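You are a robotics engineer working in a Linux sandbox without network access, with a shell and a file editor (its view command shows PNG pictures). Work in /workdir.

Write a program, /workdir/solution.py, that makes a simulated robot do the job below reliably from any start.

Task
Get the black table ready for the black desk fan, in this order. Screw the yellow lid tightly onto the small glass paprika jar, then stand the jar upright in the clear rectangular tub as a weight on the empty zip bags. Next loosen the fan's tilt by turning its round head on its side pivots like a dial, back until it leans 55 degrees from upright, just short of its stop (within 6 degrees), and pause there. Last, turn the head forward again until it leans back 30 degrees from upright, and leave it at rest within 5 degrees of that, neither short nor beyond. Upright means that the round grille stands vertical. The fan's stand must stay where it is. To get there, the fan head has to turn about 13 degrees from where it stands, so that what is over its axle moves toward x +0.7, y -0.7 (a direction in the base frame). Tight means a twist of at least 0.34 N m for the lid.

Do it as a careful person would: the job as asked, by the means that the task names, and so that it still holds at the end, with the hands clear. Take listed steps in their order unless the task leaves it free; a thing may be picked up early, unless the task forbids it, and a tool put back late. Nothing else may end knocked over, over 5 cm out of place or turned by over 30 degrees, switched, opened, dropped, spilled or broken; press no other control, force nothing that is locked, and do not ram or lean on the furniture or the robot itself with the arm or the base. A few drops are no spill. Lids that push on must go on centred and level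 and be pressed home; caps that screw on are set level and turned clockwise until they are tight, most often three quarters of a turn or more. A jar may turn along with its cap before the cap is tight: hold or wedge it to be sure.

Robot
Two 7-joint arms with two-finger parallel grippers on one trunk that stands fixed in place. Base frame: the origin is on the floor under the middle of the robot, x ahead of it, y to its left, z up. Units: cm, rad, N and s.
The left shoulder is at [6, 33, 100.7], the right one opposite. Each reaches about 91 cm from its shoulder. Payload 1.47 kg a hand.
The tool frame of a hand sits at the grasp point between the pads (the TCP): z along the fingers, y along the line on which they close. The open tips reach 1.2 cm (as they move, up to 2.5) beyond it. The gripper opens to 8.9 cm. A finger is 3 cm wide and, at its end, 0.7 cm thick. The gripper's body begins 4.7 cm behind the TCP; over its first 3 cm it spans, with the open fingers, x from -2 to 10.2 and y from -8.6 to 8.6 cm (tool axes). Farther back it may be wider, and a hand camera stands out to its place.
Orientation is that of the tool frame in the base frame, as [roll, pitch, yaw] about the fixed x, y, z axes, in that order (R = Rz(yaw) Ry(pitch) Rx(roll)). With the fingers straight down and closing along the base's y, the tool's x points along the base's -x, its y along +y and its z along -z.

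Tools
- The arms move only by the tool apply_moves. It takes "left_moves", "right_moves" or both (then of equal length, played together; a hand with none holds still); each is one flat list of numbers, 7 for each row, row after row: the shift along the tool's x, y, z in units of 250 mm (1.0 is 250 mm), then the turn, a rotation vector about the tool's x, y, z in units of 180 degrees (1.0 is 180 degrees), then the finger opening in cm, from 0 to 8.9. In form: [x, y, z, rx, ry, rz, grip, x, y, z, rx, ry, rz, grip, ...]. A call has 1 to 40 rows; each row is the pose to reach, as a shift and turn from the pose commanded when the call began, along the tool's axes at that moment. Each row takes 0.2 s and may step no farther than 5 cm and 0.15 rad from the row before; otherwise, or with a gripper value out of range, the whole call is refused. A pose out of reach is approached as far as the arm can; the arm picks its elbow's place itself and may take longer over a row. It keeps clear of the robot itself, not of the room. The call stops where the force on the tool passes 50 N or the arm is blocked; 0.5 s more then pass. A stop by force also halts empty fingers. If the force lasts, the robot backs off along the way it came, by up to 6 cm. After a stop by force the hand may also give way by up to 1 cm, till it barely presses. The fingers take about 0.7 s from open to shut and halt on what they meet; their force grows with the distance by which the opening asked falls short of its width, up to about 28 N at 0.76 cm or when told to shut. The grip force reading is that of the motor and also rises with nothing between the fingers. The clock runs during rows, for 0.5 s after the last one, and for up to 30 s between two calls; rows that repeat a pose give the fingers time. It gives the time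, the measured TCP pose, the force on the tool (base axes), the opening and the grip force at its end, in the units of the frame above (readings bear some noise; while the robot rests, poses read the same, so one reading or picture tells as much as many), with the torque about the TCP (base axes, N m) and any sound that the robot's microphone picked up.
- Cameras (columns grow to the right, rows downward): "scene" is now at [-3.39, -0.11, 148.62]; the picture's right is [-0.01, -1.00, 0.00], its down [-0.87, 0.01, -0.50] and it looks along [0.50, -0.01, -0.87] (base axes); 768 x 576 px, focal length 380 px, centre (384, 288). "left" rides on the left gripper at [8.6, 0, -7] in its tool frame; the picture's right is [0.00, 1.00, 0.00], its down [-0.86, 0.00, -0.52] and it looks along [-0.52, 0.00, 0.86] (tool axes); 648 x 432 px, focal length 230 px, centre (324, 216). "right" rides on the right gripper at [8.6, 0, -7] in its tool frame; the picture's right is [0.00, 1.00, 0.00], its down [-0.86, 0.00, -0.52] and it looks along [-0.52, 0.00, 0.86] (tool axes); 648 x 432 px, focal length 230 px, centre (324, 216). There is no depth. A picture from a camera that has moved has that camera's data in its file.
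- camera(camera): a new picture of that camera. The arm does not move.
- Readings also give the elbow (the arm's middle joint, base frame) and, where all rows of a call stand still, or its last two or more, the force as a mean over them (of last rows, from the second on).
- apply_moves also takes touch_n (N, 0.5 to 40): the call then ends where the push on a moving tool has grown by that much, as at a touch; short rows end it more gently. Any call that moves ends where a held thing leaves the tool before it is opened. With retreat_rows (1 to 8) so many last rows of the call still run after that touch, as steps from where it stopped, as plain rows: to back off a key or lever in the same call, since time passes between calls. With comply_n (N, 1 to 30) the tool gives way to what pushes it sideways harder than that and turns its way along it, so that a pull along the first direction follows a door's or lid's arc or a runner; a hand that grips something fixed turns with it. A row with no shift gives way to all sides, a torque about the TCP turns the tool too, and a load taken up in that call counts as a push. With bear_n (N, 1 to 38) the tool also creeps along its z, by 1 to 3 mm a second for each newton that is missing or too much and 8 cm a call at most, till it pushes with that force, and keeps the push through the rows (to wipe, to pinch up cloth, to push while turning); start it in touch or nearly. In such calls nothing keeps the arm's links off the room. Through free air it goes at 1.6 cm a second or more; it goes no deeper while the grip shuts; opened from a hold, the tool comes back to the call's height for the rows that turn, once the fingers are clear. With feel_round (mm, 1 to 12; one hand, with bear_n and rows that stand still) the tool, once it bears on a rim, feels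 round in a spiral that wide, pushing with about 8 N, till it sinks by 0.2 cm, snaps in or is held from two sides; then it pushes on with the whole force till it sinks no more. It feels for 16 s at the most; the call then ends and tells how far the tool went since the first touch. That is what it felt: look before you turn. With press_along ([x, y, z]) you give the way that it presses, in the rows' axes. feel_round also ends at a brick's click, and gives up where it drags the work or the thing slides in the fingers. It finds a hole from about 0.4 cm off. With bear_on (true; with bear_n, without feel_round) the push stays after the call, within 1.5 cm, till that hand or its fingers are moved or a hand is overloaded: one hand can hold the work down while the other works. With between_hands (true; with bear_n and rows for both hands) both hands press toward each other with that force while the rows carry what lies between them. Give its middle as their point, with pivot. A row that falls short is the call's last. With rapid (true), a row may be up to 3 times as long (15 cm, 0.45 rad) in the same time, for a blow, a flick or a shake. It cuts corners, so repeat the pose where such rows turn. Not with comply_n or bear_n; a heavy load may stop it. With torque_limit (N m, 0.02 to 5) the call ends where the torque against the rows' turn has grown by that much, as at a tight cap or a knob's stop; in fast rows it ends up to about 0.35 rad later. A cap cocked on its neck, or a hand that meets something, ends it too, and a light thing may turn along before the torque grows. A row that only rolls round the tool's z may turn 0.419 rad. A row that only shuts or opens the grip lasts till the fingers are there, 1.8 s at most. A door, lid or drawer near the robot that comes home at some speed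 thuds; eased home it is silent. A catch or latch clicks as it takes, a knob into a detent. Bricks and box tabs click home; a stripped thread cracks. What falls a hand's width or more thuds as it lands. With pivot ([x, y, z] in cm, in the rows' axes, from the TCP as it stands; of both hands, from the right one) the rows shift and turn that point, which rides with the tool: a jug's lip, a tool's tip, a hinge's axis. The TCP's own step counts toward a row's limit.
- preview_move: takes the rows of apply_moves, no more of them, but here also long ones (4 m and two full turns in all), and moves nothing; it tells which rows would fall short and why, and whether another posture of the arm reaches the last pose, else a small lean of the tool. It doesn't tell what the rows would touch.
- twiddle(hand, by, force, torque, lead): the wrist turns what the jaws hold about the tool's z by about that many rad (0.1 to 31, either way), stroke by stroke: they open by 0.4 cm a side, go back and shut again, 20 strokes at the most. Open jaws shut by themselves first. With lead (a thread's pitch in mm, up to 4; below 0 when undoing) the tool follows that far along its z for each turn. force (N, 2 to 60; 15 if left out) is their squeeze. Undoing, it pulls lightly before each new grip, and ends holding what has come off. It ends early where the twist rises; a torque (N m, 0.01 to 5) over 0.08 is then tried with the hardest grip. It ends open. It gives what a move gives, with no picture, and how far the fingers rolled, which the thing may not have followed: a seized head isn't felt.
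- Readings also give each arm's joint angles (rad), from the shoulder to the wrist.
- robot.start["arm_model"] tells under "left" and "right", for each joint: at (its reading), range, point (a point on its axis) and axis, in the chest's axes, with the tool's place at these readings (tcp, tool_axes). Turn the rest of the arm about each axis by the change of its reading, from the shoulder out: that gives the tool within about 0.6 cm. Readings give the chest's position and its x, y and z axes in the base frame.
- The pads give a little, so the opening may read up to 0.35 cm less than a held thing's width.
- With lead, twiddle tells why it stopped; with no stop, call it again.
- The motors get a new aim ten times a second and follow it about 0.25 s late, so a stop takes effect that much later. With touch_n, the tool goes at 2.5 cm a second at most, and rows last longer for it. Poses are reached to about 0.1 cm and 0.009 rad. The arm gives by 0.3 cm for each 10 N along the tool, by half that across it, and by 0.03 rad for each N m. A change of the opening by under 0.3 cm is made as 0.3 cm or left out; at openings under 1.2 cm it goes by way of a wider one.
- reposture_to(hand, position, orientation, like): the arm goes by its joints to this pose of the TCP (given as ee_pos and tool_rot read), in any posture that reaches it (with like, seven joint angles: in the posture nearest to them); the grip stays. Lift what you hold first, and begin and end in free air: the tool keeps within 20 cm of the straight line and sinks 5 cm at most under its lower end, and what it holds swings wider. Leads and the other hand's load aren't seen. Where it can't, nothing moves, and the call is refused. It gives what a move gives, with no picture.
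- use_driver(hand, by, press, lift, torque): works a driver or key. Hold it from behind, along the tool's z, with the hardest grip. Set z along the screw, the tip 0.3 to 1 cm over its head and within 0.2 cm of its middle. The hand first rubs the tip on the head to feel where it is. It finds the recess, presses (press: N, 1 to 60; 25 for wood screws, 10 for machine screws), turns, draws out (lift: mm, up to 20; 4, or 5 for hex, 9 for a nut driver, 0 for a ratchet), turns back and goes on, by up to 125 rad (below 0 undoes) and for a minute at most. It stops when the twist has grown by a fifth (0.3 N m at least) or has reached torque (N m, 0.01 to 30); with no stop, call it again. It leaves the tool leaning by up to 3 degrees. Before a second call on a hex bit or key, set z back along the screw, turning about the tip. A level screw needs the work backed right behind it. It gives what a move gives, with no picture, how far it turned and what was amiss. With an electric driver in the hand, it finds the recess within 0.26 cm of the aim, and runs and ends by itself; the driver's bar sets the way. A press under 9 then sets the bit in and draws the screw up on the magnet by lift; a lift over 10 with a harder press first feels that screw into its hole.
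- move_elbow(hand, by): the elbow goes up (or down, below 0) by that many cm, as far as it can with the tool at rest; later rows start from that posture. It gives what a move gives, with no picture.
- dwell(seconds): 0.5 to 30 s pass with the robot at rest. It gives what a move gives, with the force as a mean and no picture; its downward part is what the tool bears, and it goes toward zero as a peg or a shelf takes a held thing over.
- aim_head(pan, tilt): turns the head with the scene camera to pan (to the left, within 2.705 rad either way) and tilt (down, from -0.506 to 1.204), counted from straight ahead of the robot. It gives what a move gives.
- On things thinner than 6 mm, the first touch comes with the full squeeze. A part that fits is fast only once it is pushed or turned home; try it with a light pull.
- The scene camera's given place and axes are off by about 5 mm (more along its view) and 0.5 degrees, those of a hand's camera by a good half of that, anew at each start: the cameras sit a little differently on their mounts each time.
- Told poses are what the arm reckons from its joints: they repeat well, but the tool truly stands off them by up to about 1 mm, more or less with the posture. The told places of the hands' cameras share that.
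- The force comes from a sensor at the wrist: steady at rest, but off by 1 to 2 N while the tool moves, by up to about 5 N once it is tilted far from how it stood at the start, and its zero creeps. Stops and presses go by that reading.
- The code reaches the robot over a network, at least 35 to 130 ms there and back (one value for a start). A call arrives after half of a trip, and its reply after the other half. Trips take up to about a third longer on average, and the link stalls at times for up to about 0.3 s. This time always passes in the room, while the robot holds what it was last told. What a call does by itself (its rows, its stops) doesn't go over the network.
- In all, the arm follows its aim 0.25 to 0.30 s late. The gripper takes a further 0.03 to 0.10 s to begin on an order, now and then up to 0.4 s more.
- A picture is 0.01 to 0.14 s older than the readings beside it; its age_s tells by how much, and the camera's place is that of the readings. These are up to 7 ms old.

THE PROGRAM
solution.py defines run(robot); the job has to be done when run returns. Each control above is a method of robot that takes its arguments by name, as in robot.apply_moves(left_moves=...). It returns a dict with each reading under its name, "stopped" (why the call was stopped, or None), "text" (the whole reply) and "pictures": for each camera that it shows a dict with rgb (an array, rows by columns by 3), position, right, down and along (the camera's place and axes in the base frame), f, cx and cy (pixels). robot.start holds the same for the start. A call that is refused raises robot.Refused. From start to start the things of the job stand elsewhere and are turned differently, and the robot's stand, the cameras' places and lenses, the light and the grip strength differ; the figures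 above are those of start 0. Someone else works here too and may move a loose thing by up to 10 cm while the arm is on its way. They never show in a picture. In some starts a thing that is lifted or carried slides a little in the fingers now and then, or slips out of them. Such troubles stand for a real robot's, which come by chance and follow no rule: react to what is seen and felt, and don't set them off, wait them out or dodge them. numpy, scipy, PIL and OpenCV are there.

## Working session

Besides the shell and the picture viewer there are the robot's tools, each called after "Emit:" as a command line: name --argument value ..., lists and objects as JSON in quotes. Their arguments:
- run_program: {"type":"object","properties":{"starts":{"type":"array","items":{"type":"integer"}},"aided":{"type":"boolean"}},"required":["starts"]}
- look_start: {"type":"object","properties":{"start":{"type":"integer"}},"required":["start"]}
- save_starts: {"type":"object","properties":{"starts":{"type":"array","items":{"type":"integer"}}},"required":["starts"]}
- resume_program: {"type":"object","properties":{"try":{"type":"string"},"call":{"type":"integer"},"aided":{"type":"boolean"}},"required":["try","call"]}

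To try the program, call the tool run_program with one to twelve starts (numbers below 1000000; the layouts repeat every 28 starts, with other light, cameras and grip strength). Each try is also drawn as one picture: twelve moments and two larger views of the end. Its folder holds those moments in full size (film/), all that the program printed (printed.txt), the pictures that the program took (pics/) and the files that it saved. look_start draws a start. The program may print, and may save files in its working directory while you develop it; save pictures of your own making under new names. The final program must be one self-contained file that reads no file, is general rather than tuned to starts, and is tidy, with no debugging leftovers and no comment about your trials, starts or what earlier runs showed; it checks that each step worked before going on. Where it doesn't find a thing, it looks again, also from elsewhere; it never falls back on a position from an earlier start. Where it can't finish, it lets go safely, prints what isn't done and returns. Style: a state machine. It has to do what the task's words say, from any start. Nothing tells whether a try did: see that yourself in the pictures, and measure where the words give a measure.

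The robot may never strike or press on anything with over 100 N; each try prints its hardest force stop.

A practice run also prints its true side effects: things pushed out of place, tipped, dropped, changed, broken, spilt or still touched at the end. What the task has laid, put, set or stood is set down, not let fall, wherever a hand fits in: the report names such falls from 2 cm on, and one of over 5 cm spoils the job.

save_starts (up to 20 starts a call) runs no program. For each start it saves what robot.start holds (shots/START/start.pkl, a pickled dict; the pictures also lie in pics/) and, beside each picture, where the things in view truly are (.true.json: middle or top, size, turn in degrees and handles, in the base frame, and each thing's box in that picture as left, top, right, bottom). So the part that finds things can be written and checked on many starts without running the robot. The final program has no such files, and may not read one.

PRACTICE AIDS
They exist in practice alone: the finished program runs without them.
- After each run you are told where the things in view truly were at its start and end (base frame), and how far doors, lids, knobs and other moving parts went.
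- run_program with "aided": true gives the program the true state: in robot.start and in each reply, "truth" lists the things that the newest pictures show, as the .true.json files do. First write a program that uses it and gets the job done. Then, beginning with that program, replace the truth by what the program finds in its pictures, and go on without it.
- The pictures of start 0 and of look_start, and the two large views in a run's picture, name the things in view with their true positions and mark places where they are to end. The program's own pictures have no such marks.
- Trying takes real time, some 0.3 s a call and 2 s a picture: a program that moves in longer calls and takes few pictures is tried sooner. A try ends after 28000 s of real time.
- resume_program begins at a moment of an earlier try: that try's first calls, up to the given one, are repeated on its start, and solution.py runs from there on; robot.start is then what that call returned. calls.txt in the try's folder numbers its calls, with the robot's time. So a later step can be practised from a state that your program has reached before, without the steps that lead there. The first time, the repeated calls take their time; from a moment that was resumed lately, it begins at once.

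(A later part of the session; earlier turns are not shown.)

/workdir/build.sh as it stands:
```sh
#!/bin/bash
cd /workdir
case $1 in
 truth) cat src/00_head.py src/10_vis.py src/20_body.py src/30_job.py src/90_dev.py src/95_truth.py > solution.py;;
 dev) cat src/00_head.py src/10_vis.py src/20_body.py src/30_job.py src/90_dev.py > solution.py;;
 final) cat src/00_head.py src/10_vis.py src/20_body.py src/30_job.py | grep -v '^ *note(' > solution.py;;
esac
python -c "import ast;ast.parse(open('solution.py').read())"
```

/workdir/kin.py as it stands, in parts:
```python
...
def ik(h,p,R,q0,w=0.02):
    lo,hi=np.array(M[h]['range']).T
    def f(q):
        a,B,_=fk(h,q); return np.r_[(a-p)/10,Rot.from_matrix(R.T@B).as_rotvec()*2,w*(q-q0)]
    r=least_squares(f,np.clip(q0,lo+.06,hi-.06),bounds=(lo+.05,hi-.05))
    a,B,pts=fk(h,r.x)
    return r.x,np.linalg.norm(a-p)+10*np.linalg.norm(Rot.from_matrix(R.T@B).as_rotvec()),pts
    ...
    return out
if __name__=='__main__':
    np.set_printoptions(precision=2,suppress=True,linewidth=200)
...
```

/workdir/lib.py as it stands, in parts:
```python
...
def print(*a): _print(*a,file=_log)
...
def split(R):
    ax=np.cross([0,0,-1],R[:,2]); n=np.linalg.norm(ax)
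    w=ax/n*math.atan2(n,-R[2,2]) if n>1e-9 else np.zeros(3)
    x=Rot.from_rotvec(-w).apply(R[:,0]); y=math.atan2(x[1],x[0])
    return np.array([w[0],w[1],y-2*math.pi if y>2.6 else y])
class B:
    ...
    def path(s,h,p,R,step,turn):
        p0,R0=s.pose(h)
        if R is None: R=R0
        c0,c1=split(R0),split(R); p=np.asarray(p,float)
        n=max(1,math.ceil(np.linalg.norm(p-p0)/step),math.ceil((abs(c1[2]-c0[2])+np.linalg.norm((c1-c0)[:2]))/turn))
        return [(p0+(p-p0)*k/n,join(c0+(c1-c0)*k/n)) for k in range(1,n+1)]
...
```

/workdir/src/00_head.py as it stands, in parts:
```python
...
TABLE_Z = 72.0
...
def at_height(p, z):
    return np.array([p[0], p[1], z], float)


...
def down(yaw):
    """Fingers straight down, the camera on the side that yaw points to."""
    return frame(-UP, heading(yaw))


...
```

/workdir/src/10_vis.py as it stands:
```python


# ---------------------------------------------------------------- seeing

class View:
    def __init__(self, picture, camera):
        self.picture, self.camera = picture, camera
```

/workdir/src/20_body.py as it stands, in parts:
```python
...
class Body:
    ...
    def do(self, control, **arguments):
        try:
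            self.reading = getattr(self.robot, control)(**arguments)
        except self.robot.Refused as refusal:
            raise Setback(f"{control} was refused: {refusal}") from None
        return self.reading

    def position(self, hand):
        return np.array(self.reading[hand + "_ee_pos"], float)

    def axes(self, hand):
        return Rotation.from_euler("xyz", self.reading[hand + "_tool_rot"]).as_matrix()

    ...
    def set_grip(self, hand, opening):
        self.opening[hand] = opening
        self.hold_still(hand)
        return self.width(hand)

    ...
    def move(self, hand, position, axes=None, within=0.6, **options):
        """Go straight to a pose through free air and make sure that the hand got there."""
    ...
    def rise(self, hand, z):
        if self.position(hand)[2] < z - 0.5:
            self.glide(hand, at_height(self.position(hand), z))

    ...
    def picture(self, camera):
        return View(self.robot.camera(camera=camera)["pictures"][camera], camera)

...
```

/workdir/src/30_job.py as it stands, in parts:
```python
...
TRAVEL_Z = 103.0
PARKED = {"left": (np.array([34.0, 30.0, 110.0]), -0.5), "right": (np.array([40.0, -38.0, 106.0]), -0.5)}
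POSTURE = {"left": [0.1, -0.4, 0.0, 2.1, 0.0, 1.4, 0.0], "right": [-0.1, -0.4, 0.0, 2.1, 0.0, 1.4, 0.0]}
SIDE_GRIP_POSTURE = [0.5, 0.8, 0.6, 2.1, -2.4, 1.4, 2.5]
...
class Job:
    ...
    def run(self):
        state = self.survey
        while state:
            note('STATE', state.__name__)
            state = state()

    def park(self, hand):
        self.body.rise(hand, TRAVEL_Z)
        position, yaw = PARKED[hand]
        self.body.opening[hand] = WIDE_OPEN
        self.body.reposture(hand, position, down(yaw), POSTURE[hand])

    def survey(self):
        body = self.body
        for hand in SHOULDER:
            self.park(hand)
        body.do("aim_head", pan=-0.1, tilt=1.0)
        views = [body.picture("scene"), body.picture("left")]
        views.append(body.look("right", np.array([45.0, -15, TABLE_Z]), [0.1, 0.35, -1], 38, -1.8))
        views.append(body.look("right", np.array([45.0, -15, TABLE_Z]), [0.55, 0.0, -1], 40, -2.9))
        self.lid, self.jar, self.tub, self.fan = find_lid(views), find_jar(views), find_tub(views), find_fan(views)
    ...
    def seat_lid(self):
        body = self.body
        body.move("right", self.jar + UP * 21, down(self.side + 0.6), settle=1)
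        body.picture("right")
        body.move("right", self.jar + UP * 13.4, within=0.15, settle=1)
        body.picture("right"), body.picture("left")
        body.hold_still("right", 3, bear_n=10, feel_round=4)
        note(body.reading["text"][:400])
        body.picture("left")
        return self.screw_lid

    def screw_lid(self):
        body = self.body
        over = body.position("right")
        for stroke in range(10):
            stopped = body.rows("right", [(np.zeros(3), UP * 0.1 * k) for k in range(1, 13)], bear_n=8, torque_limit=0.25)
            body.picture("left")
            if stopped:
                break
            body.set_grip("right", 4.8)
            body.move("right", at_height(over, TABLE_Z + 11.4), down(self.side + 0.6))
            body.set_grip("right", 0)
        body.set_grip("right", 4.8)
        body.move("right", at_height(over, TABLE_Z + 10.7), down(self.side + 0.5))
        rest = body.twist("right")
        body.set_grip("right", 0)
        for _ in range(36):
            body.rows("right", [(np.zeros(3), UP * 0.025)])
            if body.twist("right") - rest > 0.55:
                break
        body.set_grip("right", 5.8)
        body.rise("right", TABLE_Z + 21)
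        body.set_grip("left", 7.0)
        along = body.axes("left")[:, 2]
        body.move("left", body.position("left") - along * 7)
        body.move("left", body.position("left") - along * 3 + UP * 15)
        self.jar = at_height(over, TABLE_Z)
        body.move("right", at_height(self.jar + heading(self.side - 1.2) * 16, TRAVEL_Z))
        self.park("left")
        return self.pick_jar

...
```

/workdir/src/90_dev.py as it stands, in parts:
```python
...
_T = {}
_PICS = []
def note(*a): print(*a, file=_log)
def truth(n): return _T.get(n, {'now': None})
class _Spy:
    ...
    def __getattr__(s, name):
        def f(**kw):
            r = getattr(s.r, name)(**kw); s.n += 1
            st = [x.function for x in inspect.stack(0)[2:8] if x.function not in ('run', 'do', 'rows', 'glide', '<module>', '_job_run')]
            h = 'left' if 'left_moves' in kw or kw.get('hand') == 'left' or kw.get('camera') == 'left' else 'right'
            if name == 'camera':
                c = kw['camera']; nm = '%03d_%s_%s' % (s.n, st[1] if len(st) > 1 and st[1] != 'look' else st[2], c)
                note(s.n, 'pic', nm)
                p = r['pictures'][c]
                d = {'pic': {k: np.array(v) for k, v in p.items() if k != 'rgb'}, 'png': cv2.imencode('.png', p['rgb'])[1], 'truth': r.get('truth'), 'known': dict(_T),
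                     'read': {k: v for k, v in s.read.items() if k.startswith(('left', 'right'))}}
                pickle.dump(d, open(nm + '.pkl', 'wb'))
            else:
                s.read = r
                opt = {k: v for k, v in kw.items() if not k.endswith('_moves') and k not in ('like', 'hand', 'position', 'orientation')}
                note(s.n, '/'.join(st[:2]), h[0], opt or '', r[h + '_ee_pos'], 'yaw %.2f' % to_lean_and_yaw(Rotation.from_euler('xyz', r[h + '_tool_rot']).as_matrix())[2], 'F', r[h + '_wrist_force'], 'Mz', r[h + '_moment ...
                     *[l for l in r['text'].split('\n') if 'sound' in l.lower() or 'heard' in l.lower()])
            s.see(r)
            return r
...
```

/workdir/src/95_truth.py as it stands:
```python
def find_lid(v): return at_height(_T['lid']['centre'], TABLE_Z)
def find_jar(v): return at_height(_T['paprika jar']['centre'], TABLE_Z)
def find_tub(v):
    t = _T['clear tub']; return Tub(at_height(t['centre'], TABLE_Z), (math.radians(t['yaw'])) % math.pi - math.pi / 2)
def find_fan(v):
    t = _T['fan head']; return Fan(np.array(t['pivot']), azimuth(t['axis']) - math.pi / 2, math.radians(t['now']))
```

View /workdir/runs/014_start0/film.png

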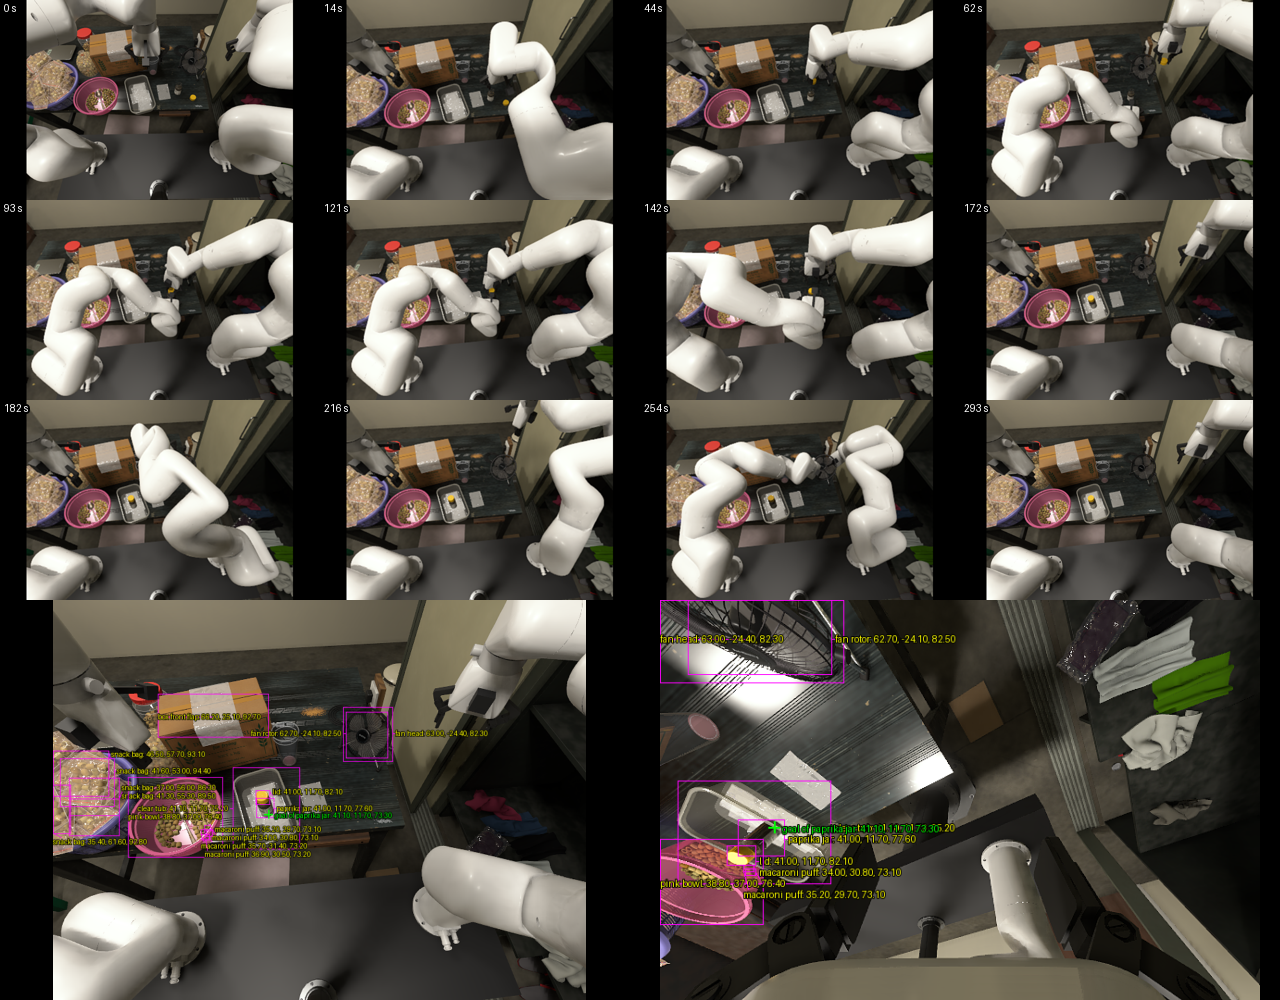

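```bash
cd /workdir && grep -v ' pic ' runs/014_start0/log.txt | awk '/^63 /,/^110 /' | cut -c1-110 | sed 's/screw_lid r //; s/paprika //' | awk '{printf "%s%s", (/^[0-9]/?"\n":" |"), $0}' | tr -s ' '; echo; cat runs/011_start0/log.txt | cut -c1-120 | head -30
```

```text
63 {'bear_n': 8, 'torque_limit': 0.25} [44.36, -13.19, 82.97] yaw -0.41 F [0.4, 1.2, 0.2] Mz -0.34 | T lid [44.6, -13.3, 81.5] 0 133.0 | T jar [44.6, -13.2, 77.0] 0 -164.0
65 hold_still/set_grip r [44.36, -13.19, 82.97] yaw -0.40 F [-0.1, -0.2, 0.2] Mz 0.0 w 4.76 | T lid [44.6, -13.3, 81.5] 0 132.0 | T jar [44.6, -13.2, 77.0] 0 -165.0
66 move/ [44.41, -13.15, 82.69] yaw 0.32 F [0.2, 0.1, 0.0] Mz 0.0 w 4.76 
67 hold_still/set_grip r [44.45, -13.22, 82.69] yaw 0.32 F [-0.3, -2.5, 0.7] Mz 0.01 w 3.88 | T lid [44.6, -13.2, 81.5] 0 132.0 | T jar [44.5, -13.2, 77.0] 0 -165.0
68 [44.44, -13.24, 82.68] yaw 0.31 F [0.0, -1.8, 0.4] Mz 0.31 w 3.88 
69 [44.44, -13.26, 82.68] yaw 0.28 F [0.0, -1.6, 0.4] Mz 0.36 w 3.88 | T lid [44.6, -13.2, 81.5] 0 130.0
70 [44.45, -13.23, 82.68] yaw 0.26 F [-0.4, -3.0, 0.8] Mz 0.4 w 3.88 | T lid [44.6, -13.2, 81.5] 0 129.0
71 [44.44, -13.25, 82.68] yaw 0.24 F [0.0, -1.9, 0.3] Mz 0.43 w 3.88 | T lid [44.6, -13.2, 81.5] 0 128.0
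72 [44.45, -13.23, 82.68] yaw 0.21 F [-0.2, -2.9, 0.7] Mz 0.46 w 3.88 | T lid [44.6, -13.2, 81.5] 0 126.0
73 [44.44, -13.25, 82.68] yaw 0.19 F [-0.2, -1.8, 0.3] Mz 0.5 w 3.88 | T lid [44.6, -13.2, 81.5] 0 125.0 | T jar [44.5, -13.2, 77.0] 0 -166.0
74 [44.43, -13.2, 82.68] yaw 0.16 F [-0.7, -1.3, 0.2] Mz 0.26 w 3.88 | T lid [44.6, -13.2, 81.5] 0 123.0 | T jar [44.5, -13.2, 77.0] 0 -167.0
75 [44.41, -13.27, 82.68] yaw 0.14 F [-1.3, -1.6, 0.2] Mz 0.48 w 3.88 | T lid [44.5, -13.2, 81.5] 0 122.0 | T jar [44.5, -13.2, 77.0] 0 -168.0
76 [44.38, -13.26, 82.68] yaw 0.11 F [-1.6, -0.7, 0.4] Mz 0.3 w 3.88 | T lid [44.5, -13.2, 81.5] 0 120.0 | T jar [44.5, -13.2, 77.0] 0 -170.0
77 [44.34, -13.26, 82.69] yaw 0.09 F [-1.8, -0.7, 0.3] Mz 0.37 w 3.88 | T lid [44.5, -13.2, 81.5] 0 119.0 | T jar [44.4, -13.2, 77.0] 0 -171.0
78 [44.36, -13.25, 82.69] yaw 0.06 F [-2.7, -0.2, 0.8] Mz 0.31 w 3.88 | T lid [44.5, -13.2, 81.5] 0 118.0 | T jar [44.4, -13.2, 77.0] 0 -173.0
79 [44.39, -13.27, 82.69] yaw 0.03 F [-1.4, -1.1, 0.2] Mz 0.32 w 3.88 | T lid [44.5, -13.2, 81.5] 0 116.0 | T jar [44.5, -13.2, 77.0] 0 -174.0
80 [44.37, -13.26, 82.69] yaw 0.01 F [-1.0, -0.8, -0.1] Mz 0.42 w 3.88 | T lid [44.5, -13.2, 81.5] 0 115.0 | T jar [44.5, -13.2, 77.0] 0 -175.0
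81 [44.37, -13.26, 82.69] yaw -0.01 F [-1.7, -1.3, 0.2] Mz 0.5 w 3.88 | T lid [44.5, -13.2, 81.5] 0 113.0 | T jar [44.5, -13.2, 77.0] 1 -176.0
82 [44.34, -13.26, 82.69] yaw -0.04 F [-0.9, -0.8, -0.3] Mz 0.54 w 3.88 | T lid [44.5, -13.2, 81.5] 0 112.0 | T jar [44.5, -13.2, 77.0] 0 -176.0
83 [44.33, -13.25, 82.69] yaw -0.06 F [-0.6, -0.8, 0.0] Mz 0.57 w 3.88 | T lid [44.5, -13.2, 81.5] 0 111.0 | T jar [44.4, -13.2, 77.0] 0 -177.0
84 hold_still/set_grip r [44.38, -13.24, 82.71] yaw -0.08 F [0.1, -0.1, -0.1] Mz -0.01 w 5.8 | T lid [44.4, -13.2, 81.5] 0 112.0 | T jar [44.4, -13.2, 77.0] 0 -176.0
85 rise/ [44.32, -13.23, 92.94] yaw -0.08 F [0.0, -0.3, -0.3] Mz -0.01 w 5.8 
86 hold_still/set_grip l [43.68, -13.11, 75.74] yaw -0.19 F [1.4, -1.8, 3.3] Mz 0.21 w 6.96 
87 move/screw_lid l [37.03, -11.83, 77.54] yaw -0.19 F [1.6, -1.8, 3.3] Mz 0.22 w 6.96 
88 move/screw_lid l [34.13, -11.38, 93.35] yaw -0.19 F [1.4, -1.8, 3.1] Mz 0.21 w 6.96 
89 move/ [47.47, -28.9, 103.05] yaw -0.08 F [0.0, -0.6, 0.2] Mz 0.0 w 5.8 
90 rise/park l [34.23, -11.34, 103.04] yaw -0.19 F [1.6, -1.8, 3.0] Mz 0.2 w 6.96 
91 reposture/park l [33.94, 30.06, 110.01] yaw -0.50 F [-0.1, 0.0, 0.1] Mz 0.0 w 6.96 |STATE pick_jar
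94 move/pick_jar r [44.41, -13.22, 92.98] yaw -0.50 F [-0.3, -0.3, 0.2] Mz 0.0 w 6.48 
96 move/pick_jar r [44.47, -13.25, 85.98] yaw -0.50 F [0.1, 0.0, 0.2] Mz 0.0 w 6.48 
98 pick_jar r {'touch_n': 4} [44.36, -13.28, 78.65] yaw -0.50 F [0.1, -0.1, -0.2] Mz 0.0 w 6.48 
99 hold_still/set_grip r [44.35, -13.27, 78.67] yaw -0.50 F [-0.2, -0.1, -0.1] Mz 0.0 w 4.28 
101 move/pick_jar r [44.46, -13.17, 86.98] yaw -0.50 F [0.3, -0.5, -1.5] Mz -0.01 w 4.28 | T lid [44.5, -13.1, 89.8] 0 112.0 | T jar [44.4, -13.1, 85.3] 0 -176.0 | T lid [44.5, -13.1, 89.7] 0 112.0 | T jar [44.5, -13.1, 85.3] 0 -176.0 |STATE place_jar
103 move/place_jar r [41.01, 11.75, 86.91] yaw 0.28 F [0.0, 0.0, -1.2] Mz 0.0 w 4.28 | T lid [41.0, 11.8, 89.7] 0 157.0 | T jar [41.0, 11.8, 85.3] 0 -131.0 | T jar [41.0, 11.8, 85.2] 0 -131.0 | T lid [41.0, 11.7, 89.7] 0 157.0 | T jar [41.0, 11.7, 85.2] 0 -131.0
107 place_jar r [41.13, 11.65, 80.53] yaw 0.28 F [0.2, -0.3, -1.1] Mz 0.0 w 4.28 | T lid [41.1, 11.7, 83.3] 0 157.0 | T jar [41.1, 11.7, 78.9] 0 -131.0
108 place_jar r {'touch_n': 3} [41.12, 11.7, 79.28] yaw 0.28 F [0.0, -0.1, 0.4] Mz 0.0 w 4.28 STOP stopped in | T lid [41.1, 11.7, 82.1] 0 157.0 | T jar [41.1, 11.7, 77.6] 0 -131.0
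109 hold_still/set_grip r [41.12, 11.69, 79.28] yaw 0.28 F [0.0, -0.3, -0.1] Mz 0.01 w 6.52 | T lid [41.0, 11.7, 82.1] 1 157.0 | T jar [41.0, 11.7, 77.6] 1 -131.0
110 rise/place_jar r [41.08, 11.59, 92.92] yaw 0.28 F [0.0, -0.3, -0.4] Mz 0.0 w 6.52 
grip right 4.8 w 4.76 0.0 F [0.0, -0.2, 0.2] M [0.03, 0.01, 0.0]
open -0.791 Mz 0.0 4.76 LMz 0.14 jar -163.0 lid 58.0 81.5 []
move right [ 44.58 -12.96  83.06] err 0.04 stop None F [-0.2, -0.3, 0.1] M [0.05, -0.02, -0.01] w 4.76 q [-0.456, 0.168,
grip right 0 w 3.88 28.2 F [-0.2, -0.1, 0.0] M [0.03, -0.03, 0.0]
shut -0.032 Mz 0.0 3.88 LMz 0.14 jar -163.0 lid 58.0 81.5 []
0 -0.044 Mz 0.34 3.88 LMz -0.2 jar -164.0 lid 58.0 81.5 []
1 -0.059 Mz 0.63 3.88 LMz -0.46 jar -164.0 lid 57.0 81.5 []
2 -0.089 Mz 0.63 3.88 LMz -0.46 jar -164.0 lid 55.0 81.5 []
3 -0.112 Mz 0.63 3.88 LMz -0.47 jar -164.0 lid 54.0 81.5 []
4 -0.134 Mz 0.71 3.88 LMz -0.56 jar -165.0 lid 53.0 81.5 []
5 -0.155 Mz 0.73 3.88 LMz -0.58 jar -166.0 lid 52.0 81.5 []
6 -0.182 Mz 0.6 3.88 LMz -0.43 jar -167.0 lid 50.0 81.5 []
7 -0.206 Mz 0.69 3.88 LMz -0.54 jar -168.0 lid 49.0 81.5 []
8 -0.229 Mz 0.68 3.88 LMz -0.52 jar -170.0 lid 48.0 81.5 []
9 -0.255 Mz 0.65 3.88 LMz -0.48 jar -171.0 lid 46.0 81.5 []
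10 -0.286 Mz 0.51 3.92 LMz -0.38 jar -173.0 lid 45.0 81.5 []
11 -0.307 Mz 0.57 3.92 LMz -0.44 jar -174.0 lid 43.0 81.5 []
12 -0.337 Mz 0.55 3.92 LMz -0.38 jar -176.0 lid 42.0 81.5 []
13 -0.367 Mz 0.5 3.92 LMz -0.34 jar -178.0 lid 40.0 81.5 []
14 -0.387 Mz 0.47 3.92 LMz -0.31 jar -179.0 lid 39.0 81.5 []
15 -0.421 Mz 0.38 3.92 LMz -0.22 jar 179.0 lid 37.0 81.5 []
16 -0.447 Mz 0.33 3.92 LMz -0.16 jar 178.0 lid 36.0 81.5 []
17 -0.464 Mz 0.32 3.92 LMz -0.16 jar 177.0 lid 35.0 81.5 []
18 -0.487 Mz 0.4 3.92 LMz -0.22 jar 175.0 lid 33.0 81.5 []
19 -0.511 Mz 0.55 3.92 LMz -0.37 jar 174.0 lid 32.0 81.5 []
20 -0.532 Mz 0.66 3.92 LMz -0.48 jar 173.0 lid 31.0 81.5 []
21 -0.56 Mz 0.55 3.92 LMz -0.38 jar 173.0 lid 31.0 81.5 []
22 -0.581 Mz 0.73 3.92 LMz -0.56 jar 173.0 lid 30.0 81.5 []
23 -0.606 Mz 0.73 3.92 LMz -0.54 jar 172.0 lid 30.0 81.5 []
grip right 4.8 w 4.8 0.0 F [0.0, -0.1, 0.2] M [0.02, 0.01, 0.0]
```

```bash
cd /workdir && cat > ds.py <<'E'
import pickle,glob,cv2,numpy as np,os,sys
def load(f):
    d=pickle.load(open(f,'rb')); p=d['pic']
    if 'png' in d: p['rgb']=cv2.imdecode(d['png'],1)
    d['name']=os.path.basename(f)[:-4]; d['cam']=d['name'].split('_')[-1]; d['file']=f
    return d
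def sheet(ims,cols,out='v/a.png'):
    h=max(i.shape[0] for i in ims);w=max(i.shape[1] for i in ims)
    ims=[cv2.copyMakeBorder(i,0,h-i.shape[0],0,w-i.shape[1],0) for i in ims]
    while len(ims)%cols: ims.append(ims[0]*0)
    cv2.imwrite(out,np.vstack([np.hstack(ims[k:k+cols]) for k in range(0,len(ims),cols)]))
def label(i,t):
    i=np.ascontiguousarray(i); cv2.putText(i,t,(3,14),0,0.45,(0,255,255),1); return i
if __name__=='__main__':
    cols=int(sys.argv[1]);sc=float(sys.argv[2]);ims=[]
    for f in sys.argv[3:]:
        d=load(f); i=d['pic']['rgb'][...,::-1]
        ims.append(label(cv2.resize((255*(i/255.)**0.75).astype(np.uint8),(int(648*sc),int(432*sc)),interpolation=cv2.INTER_AREA),d['name']))
    sheet(ims,cols)
E
ls runs/014_start0/*.pkl | xargs -n1 basename | tr '\n' ' '; python ds.py 4 0.6 $(ls runs/014_start0/*.pkl | head -20)
```

```text
004__run_code_scene.pkl 005__run_code_left.pkl 007_survey_right.pkl 009_survey_right.pkl 011__run_code_right.pkl 013__run_code_right.pkl 015__run_code_right.pkl 018__run_code_right.pkl 020__run_code_right.pkl 022__run_code_right.pkl 025__run_code_right.pkl 027__run_code_right.pkl 029__run_code_right.pkl 032__run_code_left.pkl 034__run_code_left.pkl 035__run_code_right.pkl 037__run_code_left.pkl 039__run_code_left.pkl 041__run_code_right.pkl 043__run_code_right.pkl 044__run_code_left.pkl 046__run_code_left.pkl 048__run_code_left.pkl 054__run_code_left.pkl 059__run_code_left.pkl 064__run_code_left.pkl 092__run_code_scene.pkl 093__run_code_left.pkl 095__run_code_right.pkl 097__run_code_right.pkl 100__run_code_right.pkl 102__run_code_right.pkl 104__run_code_right.pkl 105__run_code_scene.pkl 106__run_code_left.pkl 111__run_code_right.pkl 114__run_code_scene.pkl 115__run_code_left.pkl 116_tilt_back_scene.pkl 118_fan_views_right.pkl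 120_fan_views_right.pkl 122_fan_views_right.pkl 140_tilt_forward_scene.pkl 142_fan_views_right.pkl 144_fan_views_right.pkl 146_fan_views_right.pkl 175_tilt_forward_scene.pkl 177_fan_views_right.pkl 179_fan_views_right.pkl 181_fan_views_right.pkl 
```

View /workdir/v/a.png

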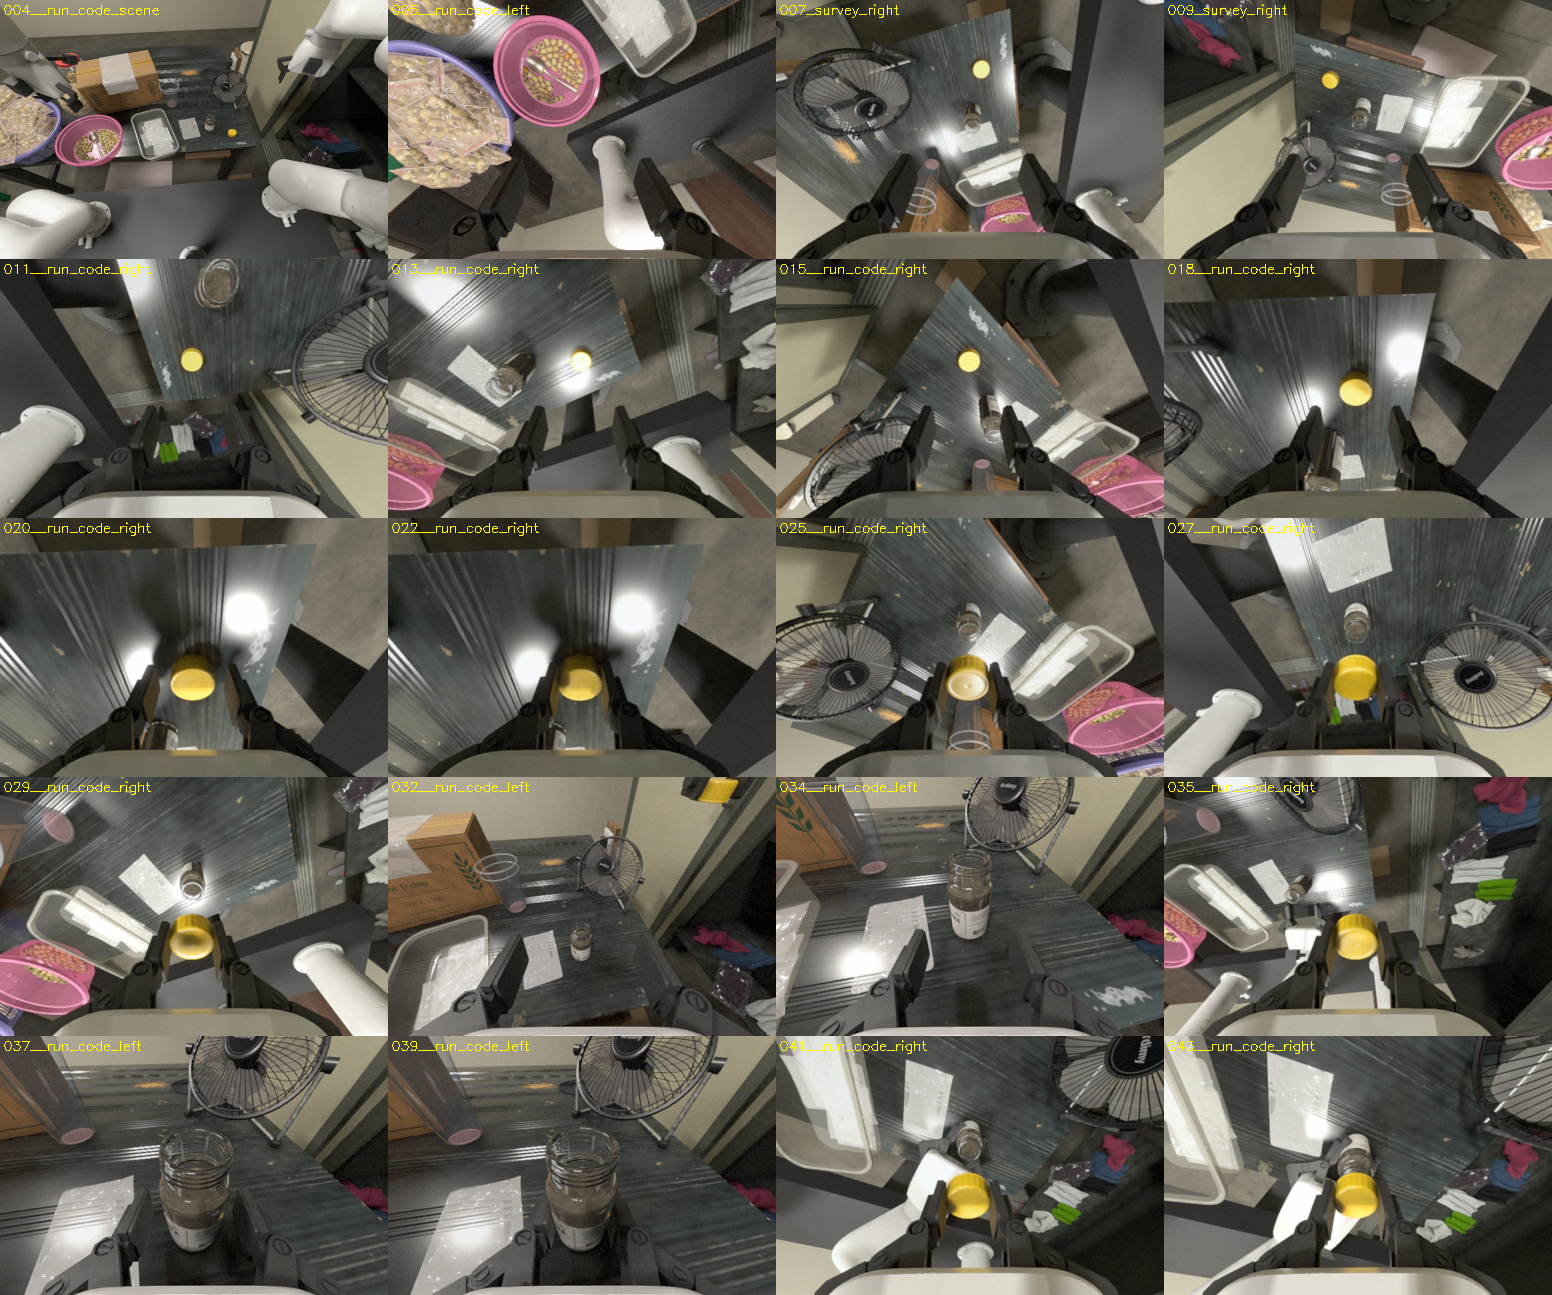

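```bash
cd /workdir && python - <<'E'
s=open('src/90_dev.py').read()
s=s.replace("def note(*a): print(*a, file=_log)","_S = ['']\ndef note(*a):\n    if a[0] == 'STATE': _S[0] = a[1]\n    print(*a, file=_log)")
s=s.replace("st[1] if len(st) > 1 and st[1] != 'look' else st[2], c)","_S[0], c)")
open('src/90_dev.py','w').write(s)
s=open('src/30_job.py').read()
s=s.replace('"left": (np.array([34.0, 30.0, 110.0]), -0.5)','"left": (np.array([42.0, 22.0, 107.0]), 1.5)')
s=s.replace('[0.1, -0.4, 0.0, 2.1, 0.0, 1.4, 0.0]','[0.1, -0.4, 0.0, 2.1, 0.0, 1.4, -1.5]',1)
s=s.replace('''            body.set_grip("right", 4.8)
            body.move("right", at_height(over, TABLE_Z + 11.4), down(self.side + 0.6))''','''            body.set_grip("right", 5.2)
            body.move("right", at_height(over, TABLE_Z + 11.2), down(self.side + 0.6), within=0.15)''')
s=s.replace('''        body.set_grip("right", 4.8)
        body.move("right", at_height(over, TABLE_Z + 10.7), down(self.side + 0.5))''','''        body.set_grip("right", 5.2)
        body.move("right", at_height(over, TABLE_Z + 11.0), down(self.side + 0.5), within=0.15)''')
s=s.replace("rest > 0.55","rest > 0.5").replace('        note(body.reading["text"][:400])\n','        note(body.reading["text"].split("head pan")[-1][:400])\n')
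s=s.replace('''            state = state()
''','''            try:
                state = state()
            except Setback as e:
                note('SETBACK', e)
                self.body.do("dwell", seconds=2)
                for c in ("scene", "left", "right"): self.body.picture(c)
                self.tries = getattr(self, 'tries', 0) + 1
                t = _T['lid']; j = _T['paprika jar']
                if self.tries > 2 or t['tilt'] > 5 or j['tilt'] > 5: return
                on = t['centre'][2] > 80
                self.body.set_grip("left", 7); self.body.set_grip("right", 7)
                if self.body.axes("left")[2, 2] > -0.5: self.body.move("left", self.body.position("left") - self.body.axes("left")[:, 2] * 7)
                self.body.rise("right", TRAVEL_Z)
                self.survey()
                state = self.pick_jar if on else self.pick_lid
''')
open('src/30_job.py','w').write(s)
E
python - <<'E'
import sys; sys.path.insert(0,'/workdir')
import os; os.chdir('/workdir')
from kin import *
print(ik('left',np.array([42,22,107.]),down(1.5),np.array([0.1, -0.4, 0.0, 2.1, 0.0, 1.4, 1.5]))[:2])
print(ik('right',np.array([40,-38,106.]),down(-.5),np.array([-0.1, -0.4, 0.0, 2.1, 0.0, 1.4, 0]))[:2])
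E
./build.sh truth
```

```text
(array([ 0.14412358, -0.35022346,  0.12601375,  2.09321663,  0.04375297,
        1.39622256,  1.75489694]), np.float64(0.0006635899455770003))
(array([-0.18849075, -0.46093866,  0.03364376,  2.21422162,  0.01513895,
        1.3880229 ,  0.33889097]), np.float64(0.0008088651480934151))
```

```bash
cd /workdir && sed -i 's/\[0.1, -0.4, 0.0, 2.1, 0.0, 1.4, -1.5\]/[0.1, -0.4, 0.1, 2.1, 0.0, 1.4, 1.7]/; s/\[-0.1, -0.4, 0.0, 2.1, 0.0, 1.4, 0.0\]/[-0.2, -0.5, 0.0, 2.2, 0.0, 1.4, 0.3]/' src/30_job.py && ./build.sh truth
```

```text
(no output)
```

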